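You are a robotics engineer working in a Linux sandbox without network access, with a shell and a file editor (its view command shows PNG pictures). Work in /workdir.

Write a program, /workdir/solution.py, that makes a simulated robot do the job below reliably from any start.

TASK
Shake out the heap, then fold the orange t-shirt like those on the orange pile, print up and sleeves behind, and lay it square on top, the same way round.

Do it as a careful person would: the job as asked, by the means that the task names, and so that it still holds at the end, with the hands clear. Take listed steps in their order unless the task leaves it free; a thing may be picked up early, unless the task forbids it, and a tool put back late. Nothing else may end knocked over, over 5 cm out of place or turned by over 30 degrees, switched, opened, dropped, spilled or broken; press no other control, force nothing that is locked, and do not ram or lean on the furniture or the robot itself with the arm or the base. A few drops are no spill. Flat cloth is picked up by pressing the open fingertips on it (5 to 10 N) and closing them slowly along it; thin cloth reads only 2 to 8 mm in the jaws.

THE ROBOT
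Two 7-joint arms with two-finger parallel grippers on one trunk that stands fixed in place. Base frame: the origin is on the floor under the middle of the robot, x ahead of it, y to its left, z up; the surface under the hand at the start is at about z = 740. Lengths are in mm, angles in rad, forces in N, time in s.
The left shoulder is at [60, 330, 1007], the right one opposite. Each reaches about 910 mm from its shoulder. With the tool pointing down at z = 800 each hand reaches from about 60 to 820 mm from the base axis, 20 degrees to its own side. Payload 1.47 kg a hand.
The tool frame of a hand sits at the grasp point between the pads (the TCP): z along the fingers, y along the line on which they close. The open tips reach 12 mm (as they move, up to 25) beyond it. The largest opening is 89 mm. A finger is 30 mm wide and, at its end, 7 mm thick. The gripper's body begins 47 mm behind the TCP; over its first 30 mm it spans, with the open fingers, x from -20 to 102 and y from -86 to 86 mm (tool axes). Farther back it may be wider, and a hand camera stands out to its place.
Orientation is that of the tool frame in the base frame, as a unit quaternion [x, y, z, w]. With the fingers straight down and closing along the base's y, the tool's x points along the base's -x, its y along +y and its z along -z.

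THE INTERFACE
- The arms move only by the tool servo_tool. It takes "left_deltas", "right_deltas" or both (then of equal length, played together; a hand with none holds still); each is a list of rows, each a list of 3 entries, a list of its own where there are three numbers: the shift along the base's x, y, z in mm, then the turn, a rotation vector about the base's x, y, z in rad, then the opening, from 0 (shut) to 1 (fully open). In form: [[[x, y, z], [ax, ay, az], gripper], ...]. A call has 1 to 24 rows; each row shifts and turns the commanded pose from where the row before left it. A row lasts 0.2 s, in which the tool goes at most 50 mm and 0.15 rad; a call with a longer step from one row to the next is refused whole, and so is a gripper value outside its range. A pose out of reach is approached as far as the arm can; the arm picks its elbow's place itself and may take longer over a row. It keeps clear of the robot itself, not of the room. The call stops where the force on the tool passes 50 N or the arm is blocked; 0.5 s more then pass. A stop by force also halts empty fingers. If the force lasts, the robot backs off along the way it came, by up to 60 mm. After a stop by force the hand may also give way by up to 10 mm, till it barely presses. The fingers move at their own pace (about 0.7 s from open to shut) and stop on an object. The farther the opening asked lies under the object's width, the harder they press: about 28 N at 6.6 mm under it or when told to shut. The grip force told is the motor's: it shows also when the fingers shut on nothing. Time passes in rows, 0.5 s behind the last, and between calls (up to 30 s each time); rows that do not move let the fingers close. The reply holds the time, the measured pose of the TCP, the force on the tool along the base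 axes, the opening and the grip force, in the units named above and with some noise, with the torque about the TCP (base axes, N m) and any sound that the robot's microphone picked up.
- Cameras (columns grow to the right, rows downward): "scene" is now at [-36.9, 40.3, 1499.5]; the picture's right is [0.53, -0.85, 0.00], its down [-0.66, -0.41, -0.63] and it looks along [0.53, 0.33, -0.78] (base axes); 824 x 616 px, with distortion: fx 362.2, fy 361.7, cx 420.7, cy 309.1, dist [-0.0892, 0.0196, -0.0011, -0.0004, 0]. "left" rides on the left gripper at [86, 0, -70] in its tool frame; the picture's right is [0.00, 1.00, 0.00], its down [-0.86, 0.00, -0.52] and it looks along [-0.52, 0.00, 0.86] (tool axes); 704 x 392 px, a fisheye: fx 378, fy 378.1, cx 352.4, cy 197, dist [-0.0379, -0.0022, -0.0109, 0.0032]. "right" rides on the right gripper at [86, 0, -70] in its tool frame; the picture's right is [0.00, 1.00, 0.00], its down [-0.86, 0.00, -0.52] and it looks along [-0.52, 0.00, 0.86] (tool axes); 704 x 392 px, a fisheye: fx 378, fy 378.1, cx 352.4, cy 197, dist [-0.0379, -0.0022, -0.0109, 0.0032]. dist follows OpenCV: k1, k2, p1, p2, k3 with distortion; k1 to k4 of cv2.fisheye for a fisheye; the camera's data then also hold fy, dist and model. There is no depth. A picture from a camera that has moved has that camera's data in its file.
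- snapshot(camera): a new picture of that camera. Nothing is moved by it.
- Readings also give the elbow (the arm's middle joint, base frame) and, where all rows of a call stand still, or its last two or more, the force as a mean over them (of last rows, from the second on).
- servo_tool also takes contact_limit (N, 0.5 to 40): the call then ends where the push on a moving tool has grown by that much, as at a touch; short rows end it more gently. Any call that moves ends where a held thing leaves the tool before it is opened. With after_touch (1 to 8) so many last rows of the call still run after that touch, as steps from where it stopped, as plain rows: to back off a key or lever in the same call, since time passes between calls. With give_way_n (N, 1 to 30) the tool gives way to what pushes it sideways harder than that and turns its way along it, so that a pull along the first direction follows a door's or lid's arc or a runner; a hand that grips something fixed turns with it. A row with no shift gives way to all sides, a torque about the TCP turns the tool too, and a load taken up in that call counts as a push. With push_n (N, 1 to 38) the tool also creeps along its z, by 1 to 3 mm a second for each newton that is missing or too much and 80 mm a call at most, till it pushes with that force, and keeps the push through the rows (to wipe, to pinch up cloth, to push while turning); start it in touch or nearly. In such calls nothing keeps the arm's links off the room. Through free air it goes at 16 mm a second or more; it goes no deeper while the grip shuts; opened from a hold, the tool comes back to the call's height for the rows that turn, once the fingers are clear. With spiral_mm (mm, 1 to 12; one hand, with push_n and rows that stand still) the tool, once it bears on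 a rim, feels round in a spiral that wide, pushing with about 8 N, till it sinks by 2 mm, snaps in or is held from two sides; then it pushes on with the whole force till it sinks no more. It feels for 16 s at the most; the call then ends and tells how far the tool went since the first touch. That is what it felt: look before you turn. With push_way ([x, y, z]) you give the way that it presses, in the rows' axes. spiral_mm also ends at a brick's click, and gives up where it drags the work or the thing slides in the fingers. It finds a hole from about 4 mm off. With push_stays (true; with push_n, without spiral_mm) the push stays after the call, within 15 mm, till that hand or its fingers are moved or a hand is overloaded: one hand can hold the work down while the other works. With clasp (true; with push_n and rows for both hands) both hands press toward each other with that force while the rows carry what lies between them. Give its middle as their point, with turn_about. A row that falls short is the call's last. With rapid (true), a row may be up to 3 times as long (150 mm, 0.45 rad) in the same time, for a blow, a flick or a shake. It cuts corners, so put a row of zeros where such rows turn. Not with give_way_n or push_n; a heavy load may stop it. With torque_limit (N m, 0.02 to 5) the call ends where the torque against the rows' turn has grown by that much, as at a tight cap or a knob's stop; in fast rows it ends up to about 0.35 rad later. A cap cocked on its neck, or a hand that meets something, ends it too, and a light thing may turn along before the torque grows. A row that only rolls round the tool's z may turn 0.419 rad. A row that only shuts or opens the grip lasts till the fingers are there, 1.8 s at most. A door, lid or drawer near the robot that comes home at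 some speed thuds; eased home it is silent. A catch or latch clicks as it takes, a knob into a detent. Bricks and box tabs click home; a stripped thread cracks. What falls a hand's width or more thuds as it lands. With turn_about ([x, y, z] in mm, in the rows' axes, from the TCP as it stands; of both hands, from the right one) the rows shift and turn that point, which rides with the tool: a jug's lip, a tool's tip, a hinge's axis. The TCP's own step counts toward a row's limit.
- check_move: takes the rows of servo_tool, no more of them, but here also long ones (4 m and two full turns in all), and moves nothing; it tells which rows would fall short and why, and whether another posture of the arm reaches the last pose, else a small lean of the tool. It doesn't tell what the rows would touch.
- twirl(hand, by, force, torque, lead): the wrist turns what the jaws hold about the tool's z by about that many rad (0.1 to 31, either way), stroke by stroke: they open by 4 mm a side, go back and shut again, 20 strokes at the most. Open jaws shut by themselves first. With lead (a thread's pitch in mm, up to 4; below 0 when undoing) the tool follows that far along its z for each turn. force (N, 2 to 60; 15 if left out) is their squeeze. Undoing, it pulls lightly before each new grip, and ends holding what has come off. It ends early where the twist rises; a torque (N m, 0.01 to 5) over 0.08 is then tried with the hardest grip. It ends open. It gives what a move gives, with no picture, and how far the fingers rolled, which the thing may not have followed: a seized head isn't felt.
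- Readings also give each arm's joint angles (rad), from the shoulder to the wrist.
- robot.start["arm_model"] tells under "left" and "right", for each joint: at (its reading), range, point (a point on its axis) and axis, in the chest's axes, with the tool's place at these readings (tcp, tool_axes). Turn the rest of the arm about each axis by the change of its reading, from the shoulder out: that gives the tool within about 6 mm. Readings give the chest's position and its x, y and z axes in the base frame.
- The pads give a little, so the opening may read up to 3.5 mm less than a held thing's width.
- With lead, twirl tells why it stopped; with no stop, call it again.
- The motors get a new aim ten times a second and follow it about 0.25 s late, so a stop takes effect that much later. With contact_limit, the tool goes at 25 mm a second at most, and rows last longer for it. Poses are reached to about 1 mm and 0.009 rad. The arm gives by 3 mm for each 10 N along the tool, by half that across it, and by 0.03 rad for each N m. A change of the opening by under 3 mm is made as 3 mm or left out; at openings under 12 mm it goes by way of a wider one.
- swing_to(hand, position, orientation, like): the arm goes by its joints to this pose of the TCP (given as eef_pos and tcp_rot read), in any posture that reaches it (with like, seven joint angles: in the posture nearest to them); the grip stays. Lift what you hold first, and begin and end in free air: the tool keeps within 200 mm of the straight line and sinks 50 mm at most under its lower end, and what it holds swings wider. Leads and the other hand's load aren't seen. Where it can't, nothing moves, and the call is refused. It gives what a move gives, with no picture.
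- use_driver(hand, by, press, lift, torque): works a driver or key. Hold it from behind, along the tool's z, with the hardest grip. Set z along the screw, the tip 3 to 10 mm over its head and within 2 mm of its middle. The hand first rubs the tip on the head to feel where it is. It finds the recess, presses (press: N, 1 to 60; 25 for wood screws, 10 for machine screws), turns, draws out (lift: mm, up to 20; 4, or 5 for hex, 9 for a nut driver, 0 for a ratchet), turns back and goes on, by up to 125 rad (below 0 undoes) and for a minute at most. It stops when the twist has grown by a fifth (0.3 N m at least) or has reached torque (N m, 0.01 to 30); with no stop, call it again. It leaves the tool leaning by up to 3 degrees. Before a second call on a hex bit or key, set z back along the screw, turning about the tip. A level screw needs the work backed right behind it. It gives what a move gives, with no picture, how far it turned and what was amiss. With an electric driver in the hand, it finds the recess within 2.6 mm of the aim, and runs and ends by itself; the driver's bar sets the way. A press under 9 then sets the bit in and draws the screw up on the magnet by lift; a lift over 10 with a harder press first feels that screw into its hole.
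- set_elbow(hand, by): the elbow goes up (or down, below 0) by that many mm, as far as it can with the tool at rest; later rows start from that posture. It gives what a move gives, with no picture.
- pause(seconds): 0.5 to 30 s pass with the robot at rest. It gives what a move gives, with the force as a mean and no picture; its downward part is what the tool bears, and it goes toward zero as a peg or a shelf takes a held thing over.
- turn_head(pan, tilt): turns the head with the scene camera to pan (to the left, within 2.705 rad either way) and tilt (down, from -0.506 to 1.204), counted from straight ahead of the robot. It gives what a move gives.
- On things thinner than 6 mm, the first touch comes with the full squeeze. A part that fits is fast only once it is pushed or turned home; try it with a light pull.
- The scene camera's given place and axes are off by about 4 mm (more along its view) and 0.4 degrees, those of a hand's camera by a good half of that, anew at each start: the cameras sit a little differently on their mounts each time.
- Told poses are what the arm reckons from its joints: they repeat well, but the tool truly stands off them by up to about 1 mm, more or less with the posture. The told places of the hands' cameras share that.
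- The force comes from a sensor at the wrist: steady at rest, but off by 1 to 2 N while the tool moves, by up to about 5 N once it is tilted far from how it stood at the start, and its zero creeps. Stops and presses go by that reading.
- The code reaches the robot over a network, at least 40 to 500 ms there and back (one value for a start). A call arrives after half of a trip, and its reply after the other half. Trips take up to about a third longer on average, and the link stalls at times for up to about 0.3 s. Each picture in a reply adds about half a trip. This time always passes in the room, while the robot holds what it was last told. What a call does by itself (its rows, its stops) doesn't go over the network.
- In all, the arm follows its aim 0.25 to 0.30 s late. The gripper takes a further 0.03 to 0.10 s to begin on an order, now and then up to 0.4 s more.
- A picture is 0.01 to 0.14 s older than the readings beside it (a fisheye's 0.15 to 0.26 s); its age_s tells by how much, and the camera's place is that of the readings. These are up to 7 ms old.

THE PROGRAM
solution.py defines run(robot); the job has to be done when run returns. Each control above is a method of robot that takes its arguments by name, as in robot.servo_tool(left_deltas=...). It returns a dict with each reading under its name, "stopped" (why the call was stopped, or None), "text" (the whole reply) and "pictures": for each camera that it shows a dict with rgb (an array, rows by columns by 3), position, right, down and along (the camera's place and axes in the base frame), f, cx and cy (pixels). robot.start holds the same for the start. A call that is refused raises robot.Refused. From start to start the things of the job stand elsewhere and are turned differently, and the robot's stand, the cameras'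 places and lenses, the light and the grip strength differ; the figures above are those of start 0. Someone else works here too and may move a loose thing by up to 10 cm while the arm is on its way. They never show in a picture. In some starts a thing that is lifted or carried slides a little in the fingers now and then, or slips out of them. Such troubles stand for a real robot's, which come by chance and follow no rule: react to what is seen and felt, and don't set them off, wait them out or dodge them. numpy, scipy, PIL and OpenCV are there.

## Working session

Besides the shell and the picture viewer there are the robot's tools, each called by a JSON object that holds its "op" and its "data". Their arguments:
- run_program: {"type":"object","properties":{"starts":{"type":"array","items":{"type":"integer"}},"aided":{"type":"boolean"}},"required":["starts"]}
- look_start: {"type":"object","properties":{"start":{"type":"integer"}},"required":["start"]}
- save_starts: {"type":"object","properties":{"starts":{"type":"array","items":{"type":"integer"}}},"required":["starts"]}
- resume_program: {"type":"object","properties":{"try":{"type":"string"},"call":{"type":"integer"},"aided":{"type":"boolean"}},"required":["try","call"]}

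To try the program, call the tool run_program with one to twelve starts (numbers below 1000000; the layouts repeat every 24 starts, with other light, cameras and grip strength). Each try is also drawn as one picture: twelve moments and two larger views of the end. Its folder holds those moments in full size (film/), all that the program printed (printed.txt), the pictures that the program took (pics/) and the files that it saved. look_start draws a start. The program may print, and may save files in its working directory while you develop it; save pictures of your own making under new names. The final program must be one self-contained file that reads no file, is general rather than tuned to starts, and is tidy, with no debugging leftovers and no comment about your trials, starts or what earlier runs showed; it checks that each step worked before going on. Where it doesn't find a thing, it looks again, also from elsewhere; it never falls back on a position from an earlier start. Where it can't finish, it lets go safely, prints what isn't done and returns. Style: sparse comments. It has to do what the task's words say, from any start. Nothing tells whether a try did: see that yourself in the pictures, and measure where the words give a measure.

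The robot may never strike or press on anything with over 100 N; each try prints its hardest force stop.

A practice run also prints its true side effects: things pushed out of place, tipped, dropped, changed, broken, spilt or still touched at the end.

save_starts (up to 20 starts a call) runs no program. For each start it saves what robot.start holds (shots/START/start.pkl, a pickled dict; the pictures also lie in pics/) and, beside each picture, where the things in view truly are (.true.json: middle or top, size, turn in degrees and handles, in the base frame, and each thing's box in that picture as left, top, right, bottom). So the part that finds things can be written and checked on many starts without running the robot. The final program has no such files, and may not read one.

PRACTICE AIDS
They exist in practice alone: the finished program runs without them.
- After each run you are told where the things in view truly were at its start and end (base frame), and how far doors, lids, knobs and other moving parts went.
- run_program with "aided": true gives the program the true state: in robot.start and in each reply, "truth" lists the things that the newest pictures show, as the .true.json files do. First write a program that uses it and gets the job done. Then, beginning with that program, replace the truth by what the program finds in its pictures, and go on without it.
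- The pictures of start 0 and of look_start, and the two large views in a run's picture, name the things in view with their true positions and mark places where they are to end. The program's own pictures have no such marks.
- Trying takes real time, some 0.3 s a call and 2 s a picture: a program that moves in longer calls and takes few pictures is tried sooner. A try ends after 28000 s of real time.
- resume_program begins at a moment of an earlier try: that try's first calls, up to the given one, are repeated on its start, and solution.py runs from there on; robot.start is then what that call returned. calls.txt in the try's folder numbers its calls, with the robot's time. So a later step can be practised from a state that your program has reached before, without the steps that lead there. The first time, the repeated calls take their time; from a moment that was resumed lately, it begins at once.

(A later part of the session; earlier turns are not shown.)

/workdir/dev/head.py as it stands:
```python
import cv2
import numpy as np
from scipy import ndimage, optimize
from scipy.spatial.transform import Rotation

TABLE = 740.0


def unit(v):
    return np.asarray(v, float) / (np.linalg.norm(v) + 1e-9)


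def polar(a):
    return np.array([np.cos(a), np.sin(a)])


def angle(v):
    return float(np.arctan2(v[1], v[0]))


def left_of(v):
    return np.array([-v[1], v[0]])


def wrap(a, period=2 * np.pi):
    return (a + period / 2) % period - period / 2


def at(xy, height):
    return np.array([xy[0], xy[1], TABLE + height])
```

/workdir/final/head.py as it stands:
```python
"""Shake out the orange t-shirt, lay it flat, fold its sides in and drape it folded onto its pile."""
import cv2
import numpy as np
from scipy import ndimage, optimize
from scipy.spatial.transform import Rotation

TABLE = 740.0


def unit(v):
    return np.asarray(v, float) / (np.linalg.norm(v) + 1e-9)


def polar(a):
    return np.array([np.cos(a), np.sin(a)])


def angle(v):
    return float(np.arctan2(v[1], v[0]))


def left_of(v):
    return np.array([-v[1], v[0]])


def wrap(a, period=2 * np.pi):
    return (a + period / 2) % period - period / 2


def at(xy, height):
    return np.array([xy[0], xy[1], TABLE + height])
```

View /tmp/v.png

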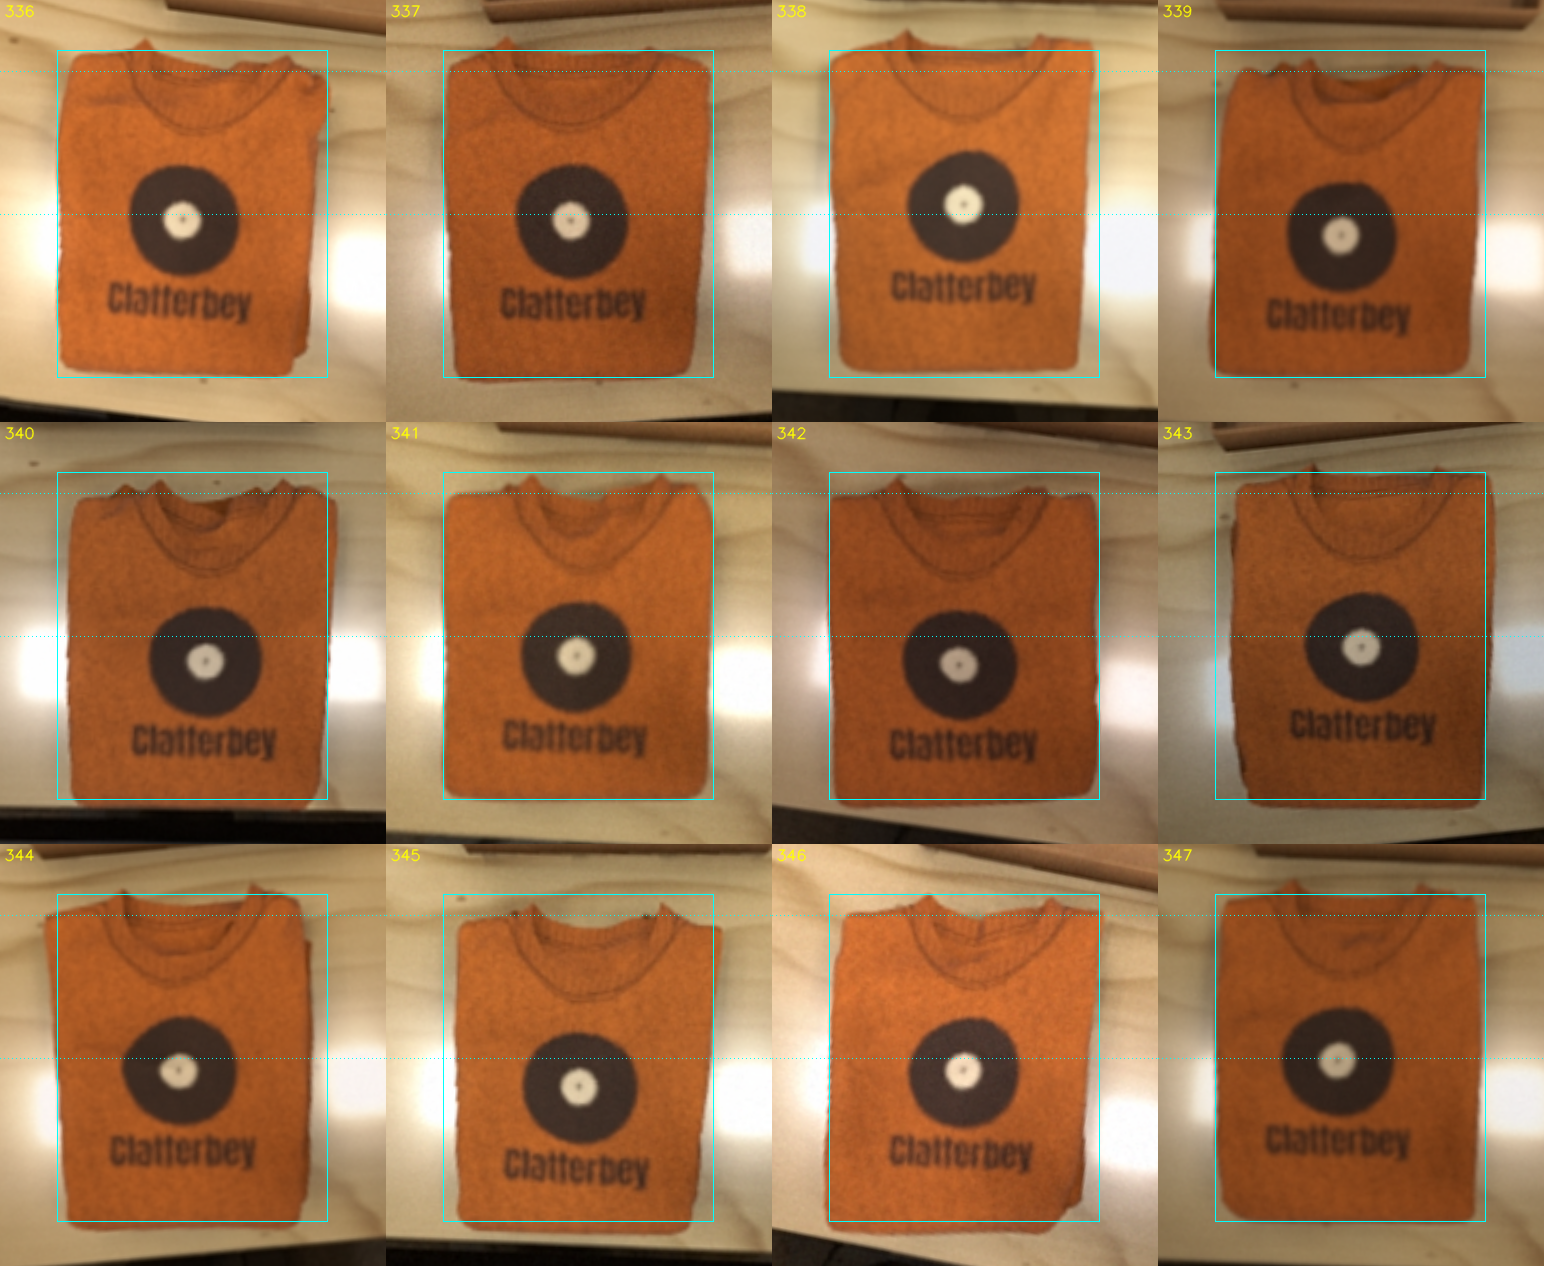

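{"op": "run_program", "data": {"starts": [348,349,350,351,352,353,354,355,356,357,358,359]}}

```text
start 348: the program ran to its end; ended at 244 s after 130 calls; force stops 0; side effects: none; picture: runs/032_start348/film.png
truly, at the start (base frame, mm): orange t-shirt middle [541.0, 376.0, 772.0], its own corners (two of the hem, then the upper outer ends) [[538.0, 438.0, 742.0], [538.0, 389.0, 741.0], [445.0, 345.0, 741.0], [612.0, 424.0, 741.0]], the middle of its top edge [520.0, 288.0, 744.0], 20% lying open; folded orange t-shirt middle [432.0, -91.0, 771.0], turned -91.0 degrees; folded orange t-shirt middle [442.0, -89.0, 750.0], turned -94.0 degrees; card tray middle [702.0, -78.0, 762.0], turned -89.0 degrees
truly, at the end (base frame, mm): orange t-shirt middle [414.0, -90.0, 793.0], its own corners (two of the hem, then the upper outer ends) [[487.0, -65.0, 791.0], [494.0, -108.0, 791.0], [458.0, -60.0, 790.0], [469.0, -124.0, 798.0]], the middle of its top edge [529.0, -93.0, 783.0], 28% lying open; folded orange t-shirt middle [432.0, -91.0, 771.0], turned -91.0 degrees; folded orange t-shirt middle [442.0, -89.0, 750.0], turned -94.0 degrees
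truly, parts that move: blue box inner wall turns from 90 (shut) to 0 (open) degrees: -0 at the start, -0 to -0 on the way, -0 at the end; blue box wall top turns from 90 (shut) to 0 (open) degrees: -0 at the start, -0 to -0 on the way, -0 at the end; blue box front wall turns from 90 (shut) to 0 (open) degrees: -0 at the start, -0 to -0 on the way, -0 at the end; blue box right front ear turns from 90 (shut) to 0 (open) degrees: -0 at the start, -0 to -0 on the way, -0 at the end; blue box left front ear turns from 90 (shut) to 0 (open) degrees: -0 at the start, -0 to -0 on the way, -0 at the end
Done: the shirt lies folded on its pile

start 349: the program ran to its end; ended at 230 s after 109 calls; force stops 0; side effects: none; picture: runs/032_start349/film.png
truly, at the start (base frame, mm): orange t-shirt middle [469.0, 334.0, 772.0], its own corners (two of the hem, then the upper outer ends) [[472.0, 272.0, 742.0], [471.0, 321.0, 741.0], [565.0, 366.0, 741.0], [398.0, 287.0, 741.0]], the middle of its top edge [490.0, 423.0, 744.0], 20% lying open; folded orange t-shirt middle [392.0, -78.0, 771.0], turned -84.0 degrees; folded orange t-shirt middle [404.0, -69.0, 750.0], turned -86.0 degrees; card tray middle [665.0, -95.0, 762.0], turned -90.0 degrees
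truly, at the end (base frame, mm): orange t-shirt middle [388.0, -80.0, 792.0], its own corners (two of the hem, then the upper outer ends) [[439.0, -57.0, 790.0], [455.0, -98.0, 787.0], [441.0, -47.0, 791.0], [451.0, -105.0, 794.0]], the middle of its top edge [510.0, -70.0, 776.0], 30% lying open; folded orange t-shirt middle [392.0, -78.0, 771.0], turned -84.0 degrees; folded orange t-shirt middle [404.0, -69.0, 750.0], turned -86.0 degrees
truly, parts that move: blue box inner wall turns from 90 (shut) to 0 (open) degrees: -0 at the start, -0 to -0 on the way, -0 at the end; blue box wall top turns from 90 (shut) to 0 (open) degrees: -0 at the start, -0 to -0 on the way, -0 at the end
Done: the shirt lies folded on its pile

start 350: the program ran to its end; ended at 241 s after 109 calls; force stops 0; side effects: none; picture: runs/032_start350/film.png
truly, at the start (base frame, mm): orange t-shirt middle [469.0, 384.0, 772.0], its own corners (two of the hem, then the upper outer ends) [[472.0, 322.0, 742.0], [471.0, 371.0, 741.0], [565.0, 416.0, 741.0], [398.0, 337.0, 741.0]], the middle of its top edge [490.0, 473.0, 744.0], 20% lying open; folded orange t-shirt middle [410.0, 40.0, 771.0], turned -84.0 degrees; folded orange t-shirt middle [422.0, 48.0, 750.0], turned -87.0 degrees
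truly, at the end (base frame, mm): orange t-shirt middle [401.0, 35.0, 793.0], its own corners (two of the hem, then the upper outer ends) [[457.0, 53.0, 794.0], [467.0, 32.0, 790.0], [444.0, 33.0, 792.0], [459.0, -4.0, 796.0]], the middle of its top edge [518.0, 41.0, 783.0], 29% lying open; folded orange t-shirt middle [410.0, 40.0, 771.0], turned -84.0 degrees; folded orange t-shirt middle [422.0, 48.0, 750.0], turned -87.0 degrees
Done: the shirt lies folded on its pile

start 351: the program ran to its end; ended at 393 s after 176 calls; force stops 0; side effects: none; picture: runs/032_start351/film.png
truly, at the start (base frame, mm): orange t-shirt middle [541.0, 376.0, 772.0], its own corners (two of the hem, then the upper outer ends) [[538.0, 438.0, 742.0], [538.0, 389.0, 741.0], [445.0, 344.0, 741.0], [612.0, 424.0, 741.0]], the middle of its top edge [520.0, 288.0, 744.0], 20% lying open; folded orange t-shirt middle [451.0, 24.0, 771.0], turned -96.0 degrees; folded orange t-shirt middle [461.0, 22.0, 750.0], turned -98.0 degrees; card tray middle [715.0, -45.0, 762.0], turned -90.0 degrees
truly, at the end (base frame, mm): orange t-shirt middle [443.0, 22.0, 793.0], its own corners (two of the hem, then the upper outer ends) [[515.0, 46.0, 794.0], [507.0, 0.0, 789.0], [499.0, 48.0, 790.0], [490.0, -22.0, 796.0]], the middle of its top edge [545.0, 0.0, 783.0], 29% lying open; folded orange t-shirt middle [451.0, 24.0, 771.0], turned -96.0 degrees; folded orange t-shirt middle [461.0, 22.0, 750.0], turned -98.0 degrees
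Done: the shirt lies folded on its pile

start 352: the program ran to its end; ended at 265 s after 134 calls; force stops 0; side effects: none; picture: runs/032_start352/film.png
truly, at the start (base frame, mm): orange t-shirt middle [491.0, 426.0, 772.0], its own corners (two of the hem, then the upper outer ends) [[488.0, 488.0, 742.0], [488.0, 439.0, 741.0], [395.0, 395.0, 741.0], [562.0, 474.0, 741.0]], the middle of its top edge [470.0, 338.0, 744.0], 20% lying open; folded orange t-shirt middle [399.0, -13.0, 771.0], turned -83.0 degrees; folded orange t-shirt middle [410.0, -4.0, 750.0], turned -86.0 degrees
truly, at the end (base frame, mm): orange t-shirt middle [390.0, -12.0, 793.0], its own corners (two of the hem, then the upper outer ends) [[450.0, 20.0, 791.0], [445.0, -12.0, 790.0], [437.0, 23.0, 795.0], [448.0, -47.0, 796.0]], the middle of its top edge [506.0, -2.0, 783.0], 28% lying open; folded orange t-shirt middle [399.0, -13.0, 771.0], turned -83.0 degrees; folded orange t-shirt middle [410.0, -4.0, 750.0], turned -86.0 degrees
truly, parts that move: blue box inner wall turns from 90 (shut) to 0 (open) degrees: -0 at the start, -0 to -0 on the way, -0 at the end; blue box wall top turns from 90 (shut) to 0 (open) degrees: -0 at the start, -0 to -0 on the way, -0 at the end; blue box front wall turns from 90 (shut) to 0 (open) degrees: -0 at the start, -0 to -0 on the way, -0 at the end; blue box right front ear turns from 90 (shut) to 0 (open) degrees: -0 at the start, -0 to -0 on the way, -0 at the end
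Done: the shirt lies folded on its pile

start 353: the program ran to its end; ended at 253 s after 113 calls; force stops 0; side effects: none; picture: runs/032_start353/film.png
truly, at the start (base frame, mm): orange t-shirt middle [569.0, 334.0, 772.0], its own corners (two of the hem, then the upper outer ends) [[572.0, 272.0, 742.0], [572.0, 321.0, 741.0], [665.0, 366.0, 741.0], [498.0, 286.0, 741.0]], the middle of its top edge [590.0, 422.0, 744.0], 20% lying open; folded orange t-shirt middle [507.0, -112.0, 771.0], turned -91.0 degrees; folded orange t-shirt middle [517.0, -110.0, 750.0], turned -93.0 degrees; card tray middle [765.0, -95.0, 762.0], turned -90.0 degrees
truly, at the end (base frame, mm): orange t-shirt middle [509.0, -110.0, 793.0], its own corners (two of the hem, then the upper outer ends) [[574.0, -89.0, 790.0], [583.0, -117.0, 789.0], [573.0, -80.0, 793.0], [566.0, -154.0, 796.0]], the middle of its top edge [623.0, -114.0, 781.0], 29% lying open; folded orange t-shirt middle [507.0, -112.0, 771.0], turned -91.0 degrees; folded orange t-shirt middle [517.0, -110.0, 750.0], turned -93.0 degrees
truly, parts that move: blue box inner wall turns from 90 (shut) to 0 (open) degrees: -0 at the start, -0 to -0 on the way, -0 at the end; blue box wall top turns from 90 (shut) to 0 (open) degrees: -0 at the start, -0 to -0 on the way, -0 at the end; blue box front wall turns from 90 (shut) to 0 (open) degrees: -0 at the start, -0 to -0 on the way, -0 at the end; blue box left front ear turns from 90 (shut) to 0 (open) degrees: -0 at the start, -0 to -0 on the way, -0 at the end; blue box right front ear turns from 90 (shut) to 0 (open) degrees: -0 at the start, -0 to -0 on the way, -0 at the end
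Done: the shirt lies folded on its pile

start 354: the program ran to its end; ended at 243 s after 113 calls; force stops 0; side effects: none; picture: runs/032_start354/film.png
truly, at the start (base frame, mm): orange t-shirt middle [469.0, 384.0, 772.0], its own corners (two of the hem, then the upper outer ends) [[472.0, 322.0, 742.0], [471.0, 371.0, 741.0], [565.0, 416.0, 741.0], [398.0, 337.0, 741.0]], the middle of its top edge [490.0, 473.0, 744.0], 20% lying open; folded orange t-shirt middle [403.0, -64.0, 771.0], turned -86.0 degrees; folded orange t-shirt middle [415.0, -57.0, 750.0], turned -88.0 degrees; card tray middle [665.0, -45.0, 762.0], turned -90.0 degrees
truly, at the end (base frame, mm): orange t-shirt middle [397.0, -57.0, 793.0], its own corners (two of the hem, then the upper outer ends) [[454.0, -42.0, 791.0], [456.0, -55.0, 791.0], [464.0, -12.0, 789.0], [462.0, -94.0, 797.0]], the middle of its top edge [521.0, -49.0, 777.0], 29% lying open; folded orange t-shirt middle [403.0, -64.0, 771.0], turned -86.0 degrees; folded orange t-shirt middle [415.0, -57.0, 750.0], turned -88.0 degrees
truly, parts that move: blue box inner wall turns from 90 (shut) to 0 (open) degrees: -0 at the start, -0 to -0 on the way, -0 at the end; blue box wall top turns from 90 (shut) to 0 (open) degrees: -0 at the start, -0 to -0 on the way, -0 at the end; blue box front wall turns from 90 (shut) to 0 (open) degrees: -0 at the start, -0 to -0 on the way, -0 at the end; blue box right front ear turns from 90 (shut) to 0 (open) degrees: -0 at the start, -0 to -0 on the way, -0 at the end
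Done: the shirt lies folded on its pile

start 355: the program ran to its end; ended at 216 s after 109 calls; force stops 0; side effects: none; picture: runs/032_start355/film.png
truly, at the start (base frame, mm): orange t-shirt middle [469.0, 434.0, 772.0], its own corners (two of the hem, then the upper outer ends) [[472.0, 372.0, 742.0], [471.0, 421.0, 741.0], [565.0, 466.0, 741.0], [398.0, 387.0, 741.0]], the middle of its top edge [490.0, 523.0, 744.0], 20% lying open; folded orange t-shirt middle [396.0, 114.0, 771.0], turned -95.0 degrees; folded orange t-shirt middle [406.0, 111.0, 750.0], turned -98.0 degrees; card tray middle [665.0, 5.0, 762.0], turned -90.0 degrees; earplug case middle [430.0, -245.0, 749.0], turned -2.0 degrees
truly, at the end (base frame, mm): orange t-shirt middle [394.0, 103.0, 793.0], its own corners (two of the hem, then the upper outer ends) [[468.0, 112.0, 793.0], [454.0, 93.0, 790.0], [436.0, 98.0, 799.0], [447.0, 70.0, 803.0]], the middle of its top edge [507.0, 90.0, 789.0], 28% lying open; folded orange t-shirt middle [396.0, 114.0, 771.0], turned -95.0 degrees; folded orange t-shirt middle [406.0, 111.0, 750.0], turned -98.0 degrees
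truly, parts that move: blue box inner wall turns from 90 (shut) to 0 (open) degrees: -0 at the start, -0 to -0 on the way, -0 at the end; blue box wall top turns from 90 (shut) to 0 (open) degrees: -0 at the start, -0 to -0 on the way, -0 at the end
Done: the shirt lies folded on its pile

start 356: the program ran to its end; ended at 277 s after 134 calls; force stops 0; side effects: none; picture: runs/032_start356/film.png
truly, at the start (base frame, mm): orange t-shirt middle [441.0, 376.0, 772.0], its own corners (two of the hem, then the upper outer ends) [[438.0, 438.0, 742.0], [438.0, 389.0, 741.0], [345.0, 344.0, 741.0], [512.0, 424.0, 741.0]], the middle of its top edge [420.0, 288.0, 744.0], 20% lying open; folded orange t-shirt middle [354.0, 38.0, 771.0], turned -80.0 degrees; folded orange t-shirt middle [365.0, 50.0, 750.0], turned -82.0 degrees; card tray middle [615.0, -45.0, 762.0], turned -90.0 degrees
truly, at the end (base frame, mm): orange t-shirt middle [350.0, 30.0, 793.0], its own corners (two of the hem, then the upper outer ends) [[416.0, 35.0, 790.0], [412.0, 27.0, 791.0], [397.0, 79.0, 790.0], [417.0, 13.0, 798.0]], the middle of its top edge [468.0, 60.0, 783.0], 30% lying open; folded orange t-shirt middle [355.0, 38.0, 771.0], turned -80.0 degrees; folded orange t-shirt middle [365.0, 50.0, 750.0], turned -82.0 degrees
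Done: the shirt lies folded on its pile

start 357: the program ran to its end; ended at 214 s after 109 calls; force stops 0; side effects: none; picture: runs/032_start357/film.png
truly, at the start (base frame, mm): orange t-shirt middle [569.0, 334.0, 772.0], its own corners (two of the hem, then the upper outer ends) [[572.0, 272.0, 742.0], [572.0, 321.0, 741.0], [665.0, 366.0, 741.0], [498.0, 286.0, 741.0]], the middle of its top edge [590.0, 422.0, 744.0], 20% lying open; folded orange t-shirt middle [486.0, -35.0, 771.0], turned -93.0 degrees; folded orange t-shirt middle [496.0, -35.0, 750.0], turned -96.0 degrees
truly, at the end (base frame, mm): orange t-shirt middle [480.0, -36.0, 793.0], its own corners (two of the hem, then the upper outer ends) [[542.0, -25.0, 789.0], [552.0, -67.0, 789.0], [510.0, -5.0, 799.0], [532.0, -87.0, 795.0]], the middle of its top edge [598.0, -51.0, 784.0], 27% lying open; folded orange t-shirt middle [486.0, -35.0, 771.0], turned -93.0 degrees; folded orange t-shirt middle [496.0, -35.0, 750.0], turned -96.0 degrees
Done: the shirt lies folded on its pile

start 358: the program ran to its end; ended at 247 s after 130 calls; force stops 0; side effects: none; picture: runs/032_start358/film.png
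truly, at the start (base frame, mm): orange t-shirt middle [491.0, 426.0, 772.0], its own corners (two of the hem, then the upper outer ends) [[488.0, 488.0, 742.0], [488.0, 439.0, 741.0], [395.0, 394.0, 741.0], [562.0, 474.0, 741.0]], the middle of its top edge [470.0, 338.0, 744.0], 20% lying open; folded orange t-shirt middle [383.0, 68.0, 771.0], turned -85.0 degrees; folded orange t-shirt middle [395.0, 76.0, 750.0], turned -88.0 degrees; card tray middle [653.0, 4.0, 762.0], turned -89.0 degrees; earplug case middle [430.0, -245.0, 749.0], turned -2.0 degrees
truly, at the end (base frame, mm): orange t-shirt middle [373.0, 69.0, 794.0], its own corners (two of the hem, then the upper outer ends) [[443.0, 95.0, 791.0], [441.0, 59.0, 791.0], [424.0, 101.0, 791.0], [420.0, 48.0, 796.0]], the middle of its top edge [486.0, 90.0, 783.0], 28% lying open; folded orange t-shirt middle [383.0, 68.0, 771.0], turned -85.0 degrees; folded orange t-shirt middle [395.0, 76.0, 750.0], turned -88.0 degrees
truly, parts that move: blue box inner wall turns from 90 (shut) to 0 (open) degrees: -0 at the start, -0 to -0 on the way, -0 at the end; blue box wall top turns from 90 (shut) to 0 (open) degrees: -0 at the start, -0 to -0 on the way, -0 at the end
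Done: the shirt lies folded on its pile

start 359: the program ran to its end; ended at 267 s after 134 calls; force stops 0; side effects: none; picture: runs/032_start359/film.png
truly, at the start (base frame, mm): orange t-shirt middle [491.0, 426.0, 772.0], its own corners (two of the hem, then the upper outer ends) [[488.0, 488.0, 742.0], [488.0, 439.0, 741.0], [395.0, 394.0, 741.0], [562.0, 474.0, 741.0]], the middle of its top edge [470.0, 338.0, 744.0], 20% lying open; folded orange t-shirt middle [405.0, 9.0, 771.0], turned -92.0 degrees; folded orange t-shirt middle [415.0, 11.0, 750.0], turned -94.0 degrees; card tray middle [665.0, 5.0, 762.0], turned -90.0 degrees; earplug case middle [430.0, -245.0, 749.0], turned -2.0 degrees
truly, at the end (base frame, mm): orange t-shirt middle [405.0, 3.0, 793.0], its own corners (two of the hem, then the upper outer ends) [[478.0, 27.0, 789.0], [466.0, -28.0, 790.0], [450.0, 9.0, 787.0], [461.0, -30.0, 797.0]], the middle of its top edge [519.0, 8.0, 781.0], 29% lying open; folded orange t-shirt middle [405.0, 9.0, 771.0], turned -92.0 degrees; folded orange t-shirt middle [415.0, 11.0, 750.0], turned -94.0 degrees
truly, parts that move: blue box inner wall turns from 90 (shut) to 0 (open) degrees: -0 at the start, -0 to -0 on the way, -0 at the end; blue box wall top turns from 90 (shut) to 0 (open) degrees: -0 at the start, -0 to -0 on the way, -0 at the end
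Done: the shirt lies folded on its pile
```

```bash
cd /workdir/dev; python3 ve.py 032; python3 t_chk.py 032; cat /workdir/runs/032_start351/printed.txt; grep -c . /workdir/runs/03[12]_start*/printed.txt
```

```text
348 u -94.0 95.0 v -128.0 104.0 size [185. 230.] turn -2.8 fill 0.94 disc [ -3. -26.] round 0.94 wr 0.022 seam 0.092
349 u -98.0 90.0 v -112.0 129.0 size [188. 240.] turn 0.2 fill 0.94 disc [-1.  3.] round 0.98 wr 0.025 seam 0.066
350 u -102.0 89.0 v -116.0 119.0 size [188. 234.] turn 3.9 fill 0.92 disc [ 2. -9.] round 0.94 wr 0.029 seam 0.065
351 u -97.0 92.0 v -117.0 116.0 size [189. 232.] turn 0.6 fill 0.92 disc [-1. -6.] round 0.97 wr 0.025 seam 0.062
352 u -86.0 93.0 v -119.0 115.0 size [178. 234.] turn 0.5 fill 0.93 disc [  7. -11.] round 0.98 wr 0.025 seam 0.099
353 u -95.0 94.0 v -103.0 124.0 size [188. 226.] turn 1.3 fill 0.93 disc [5. 3.] round 0.97 wr 0.024 seam 0.088
354 u -84.0 103.0 v -116.0 124.0 size [187. 240.] turn 0.9 fill 0.93 disc [ 9. -0.] round 0.97 wr 0.026 seam 0.084
355 u -97.0 88.0 v -106.0 118.0 size [182. 224.] turn -1.1 fill 0.95 disc [-8.  2.] round 0.97 wr 0.029 seam 0.085
356 u -97.0 96.0 v -117.0 122.0 size [188. 236.] turn -4.3 fill 0.92 disc [-1. -9.] round 0.95 wr 0.030 seam 0.075
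357 u -88.0 90.0 v -114.0 114.0 size [176. 229.] turn 0.6 fill 0.96 disc [-1.  0.] round 0.99 wr 0.023 seam 0.064
358 u -86.0 103.0 v -122.0 120.0 size [186. 236.] turn -4.2 fill 0.91 disc [  6. -17.] round 0.97 wr 0.028 seam 0.084
359 u -103.0 97.0 v -106.0 123.0 size [197. 231.] turn -3.4 fill 0.87 disc [-6.  6.] round 0.91 wr 0.040 seam 0.088
032_start348   vmin -121 vmax 106 u -89 94 fill 0.932 area 38.5 diag [190 199 175 176] disc [-4  5] r 0.94
032_start349   vmin -113 vmax 124 u -95 90 fill 0.945 area 41.3 diag [192 193 193 200] disc [-2 28] r 0.98
032_start350   vmin -113 vmax 118 u -103 85 fill 0.919 area 39.0 diag [185 196 174 197] disc [-3 19] r 0.95
032_start351   vmin -112 vmax 116 u -97 88 fill 0.923 area 38.9 diag [188 188 176 194] disc [-4 23] r 0.98
032_start352   vmin -113 vmax 116 u -86 91 fill 0.929 area 37.5 diag [196 175 186 183] disc [ 3 19] r 0.98
032_start353   vmin -105 vmax 120 u -94 92 fill 0.927 area 38.1 diag [181 172 190 196] disc [ 2 28] r 0.97
032_start354   vmin -115 vmax 122 u -86 98 fill 0.929 area 40.3 diag [199 174 199 190] disc [ 5 26] r 0.95
032_start355   vmin -105 vmax 116 u -99 84 fill 0.949 area 37.5 diag [163 191 181 200] disc [-12  28] r 0.97
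032_start356   vmin -112 vmax 122 u -95 92 fill 0.918 area 39.4 diag [179 195 187 198] disc [-5 20] r 0.95
032_start357   vmin -112 vmax 115 u -90 84 fill 0.955 area 37.2 diag [184 190 170 195] disc [-6 28] r 0.97
032_start358   vmin -118 vmax 117 u -88 97 fill 0.910 area 38.6 diag [194 186 183 183] disc [ 0 11] r 0.96
032_start359   vmin -107 vmax 118 u -101 95 fill 0.877 area 38.4 diag [177 186 192 193] disc [-8 29] r 0.91
Done: the shirt lies folded on its pile
/workdir/runs/031_start336/printed.txt:1
/workdir/runs/031_start337/printed.txt:1
/workdir/runs/031_start338/printed.txt:1
/workdir/runs/031_start339/printed.txt:1
/workdir/runs/031_start340/printed.txt:1
/workdir/runs/031_start341/printed.txt:1
/workdir/runs/031_start342/printed.txt:1
/workdir/runs/031_start343/printed.txt:1
/workdir/runs/031_start344/printed.txt:1
/workdir/runs/031_start345/printed.txt:1
/workdir/runs/031_start346/printed.txt:1
/workdir/runs/031_start347/printed.txt:1
/workdir/runs/032_start348/printed.txt:1
/workdir/runs/032_start349/printed.txt:1
/workdir/runs/032_start350/printed.txt:1
/workdir/runs/032_start351/printed.txt:1
/workdir/runs/032_start352/printed.txt:1
/workdir/runs/032_start353/printed.txt:1
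/workdir/runs/032_start354/printed.txt:1
/workdir/runs/032_start355/printed.txt:1
/workdir/runs/032_start356/printed.txt:1
/workdir/runs/032_start357/printed.txt:1
/workdir/runs/032_start358/printed.txt:1
/workdir/runs/032_start359/printed.txt:1
```

View /tmp/v.png

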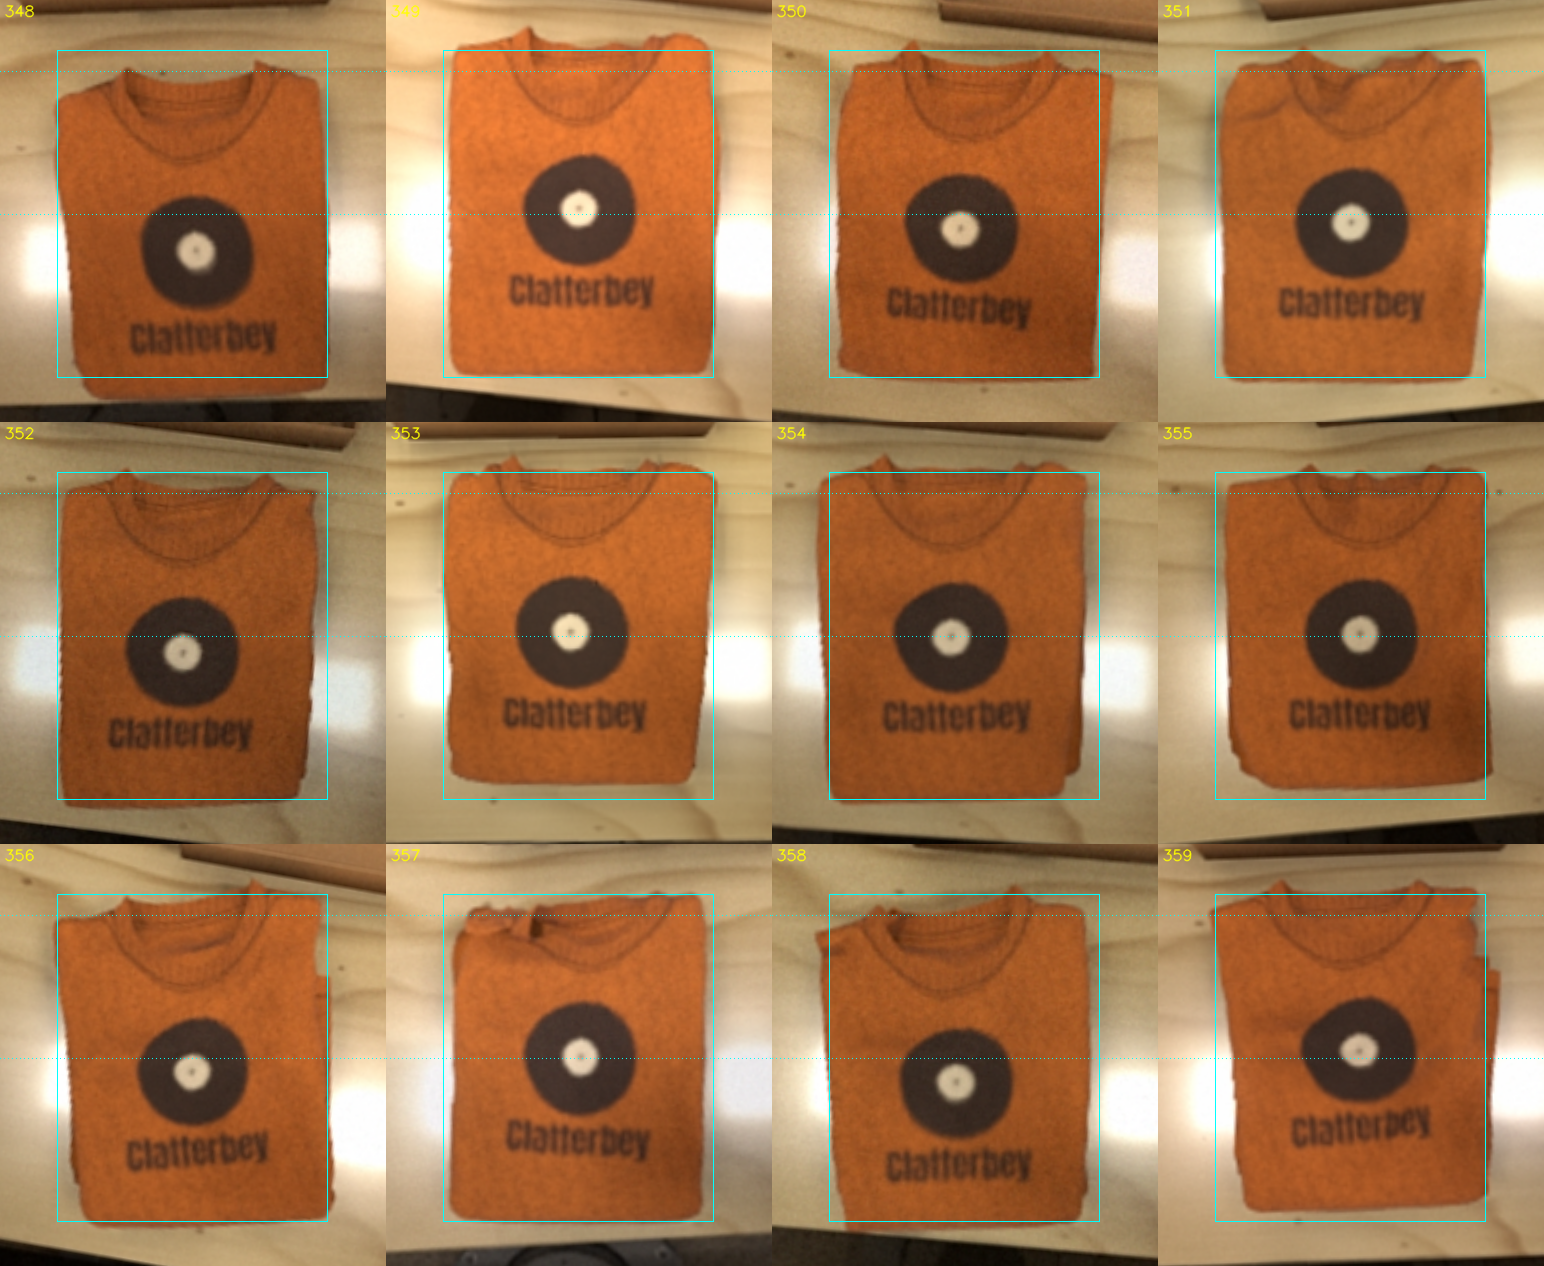

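View /workdir/runs/032_start351/film.png

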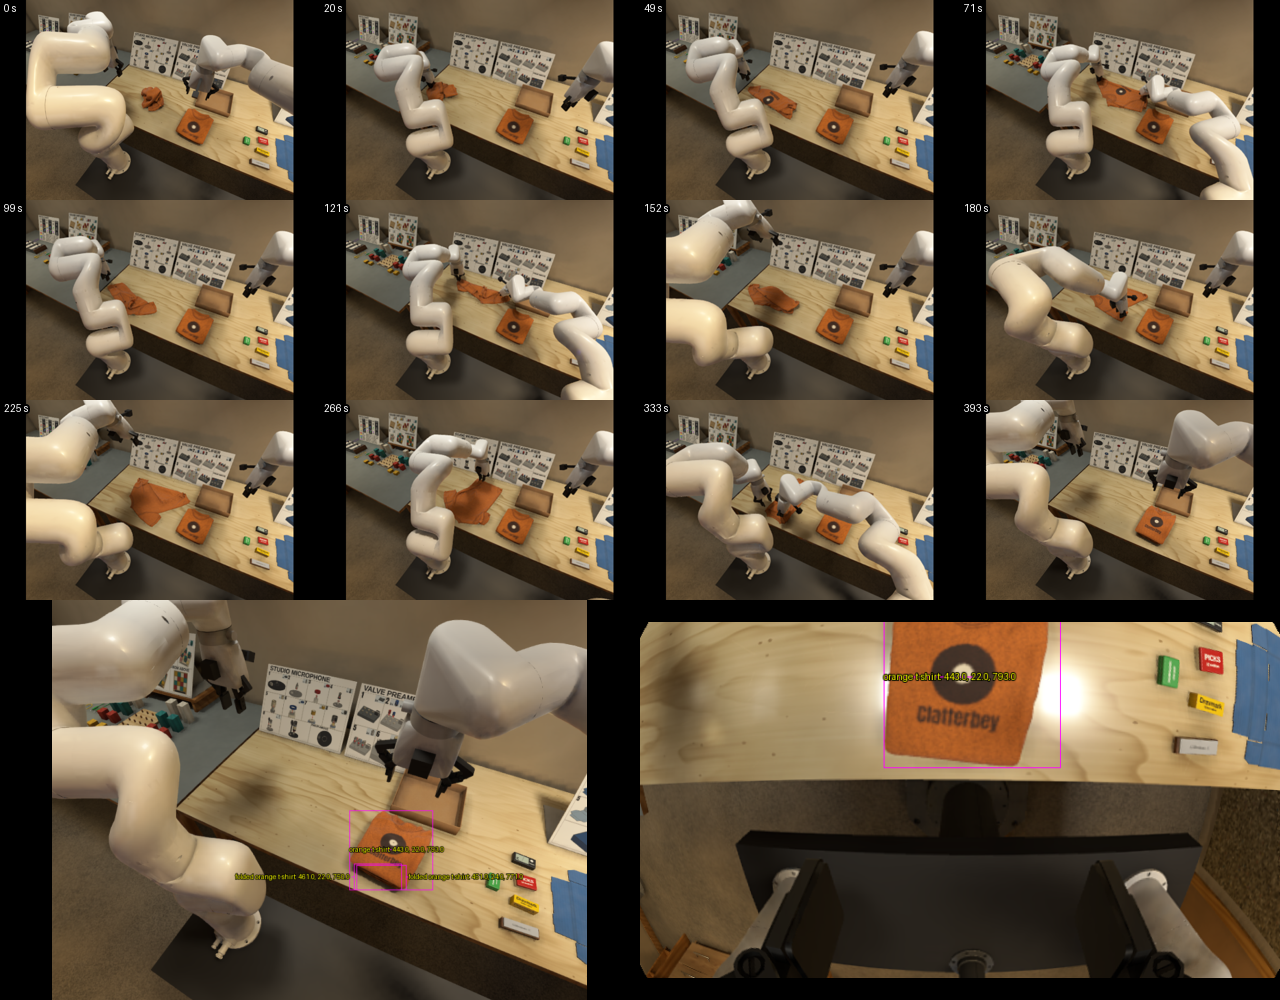

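```bash
cd /workdir/runs/032_start357; ls pics | tail -8; ls film; python3 - <<'P'
from PIL import Image
import glob,os
fs=sorted(glob.glob('pics/*_right.png'),key=lambda f:int(os.path.basename(f).split('_')[0]))[-2:]
ims=[Image.open(f).crop((200,0,520,392)).resize((800,980),Image.BICUBIC) for f in fs]
o=Image.new('RGB',(1600,980)); o.paste(ims[0],(0,0)); o.paste(ims[1],(800,0)); o.save('/tmp/c.png')
P
cat /workdir/dev/vv.py
```

```text
107_right.json
107_right.png
109_right.json
109_right.png
134_right.json
134_right.png
136_right.json
136_right.png
00_0s.png
01_18s.png
02_30s.png
03_49s.png
04_62s.png
05_83s.png
06_97s.png
07_117s.png
08_136s.png
09_162s.png
10_183s.png
11_214s.png
from viz import load, pics, sheet, Image, glob, os, re, json, pickle
exec(open('/workdir/dev/head.py').read()); exec(open('/workdir/dev/vision.py').read())
np.set_printoptions(suppress=True, precision=2, linewidth=200)
def px(p): return np.round((np.asarray(p)-ORIGIN)/MM).astype(np.int32)
def draw(view, lines=(), pts=(), centre=None, size=(560,700), gain=1.0):
    im=np.clip(view*gain,0,255).astype(np.uint8).copy()
    for l,c in lines: cv2.polylines(im,[px(l)],True,c,1)
    for p,c in pts: cv2.circle(im,tuple(int(a) for a in px(p)),4,c,1)
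    if centre is not None:
        im=cv2.copyMakeBorder(im,300,300,300,300,cv2.BORDER_CONSTANT)
        c=px(centre)+300; a,b=int(size[0]/MM/2),int(size[1]/MM/2)
        im=im[c[1]-b:c[1]+b,c[0]-a:c[0]+a]
    return np.ascontiguousarray(im.transpose(1,0,2)[::-1,::-1])
def own(v, top, a, U=(-270,270), V=(-30,450), s=1.2, gain=1.15, marks=(-95,0,95)):
    if isinstance(v,str): v=np.array(Image.open(v)).astype(np.float32)
    UU,VV=np.meshgrid(np.arange(U[1],U[0],-s),np.arange(V[1],V[0],-s))
    P=np.array(top)+np.stack([UU,VV],-1)@np.array([left_of(polar(a)),polar(a)])
    im=np.clip(np.stack([sample(v[...,k],P) for k in range(3)],-1)*gain,0,255).astype(np.uint8)
    for g in marks: im[::4,int((U[1]-g)/s)]=(0,255,255)
    for g in range(0,V[1],100): im[int((V[1]-g)/s),::4]=(0,255,255)
    return im
```

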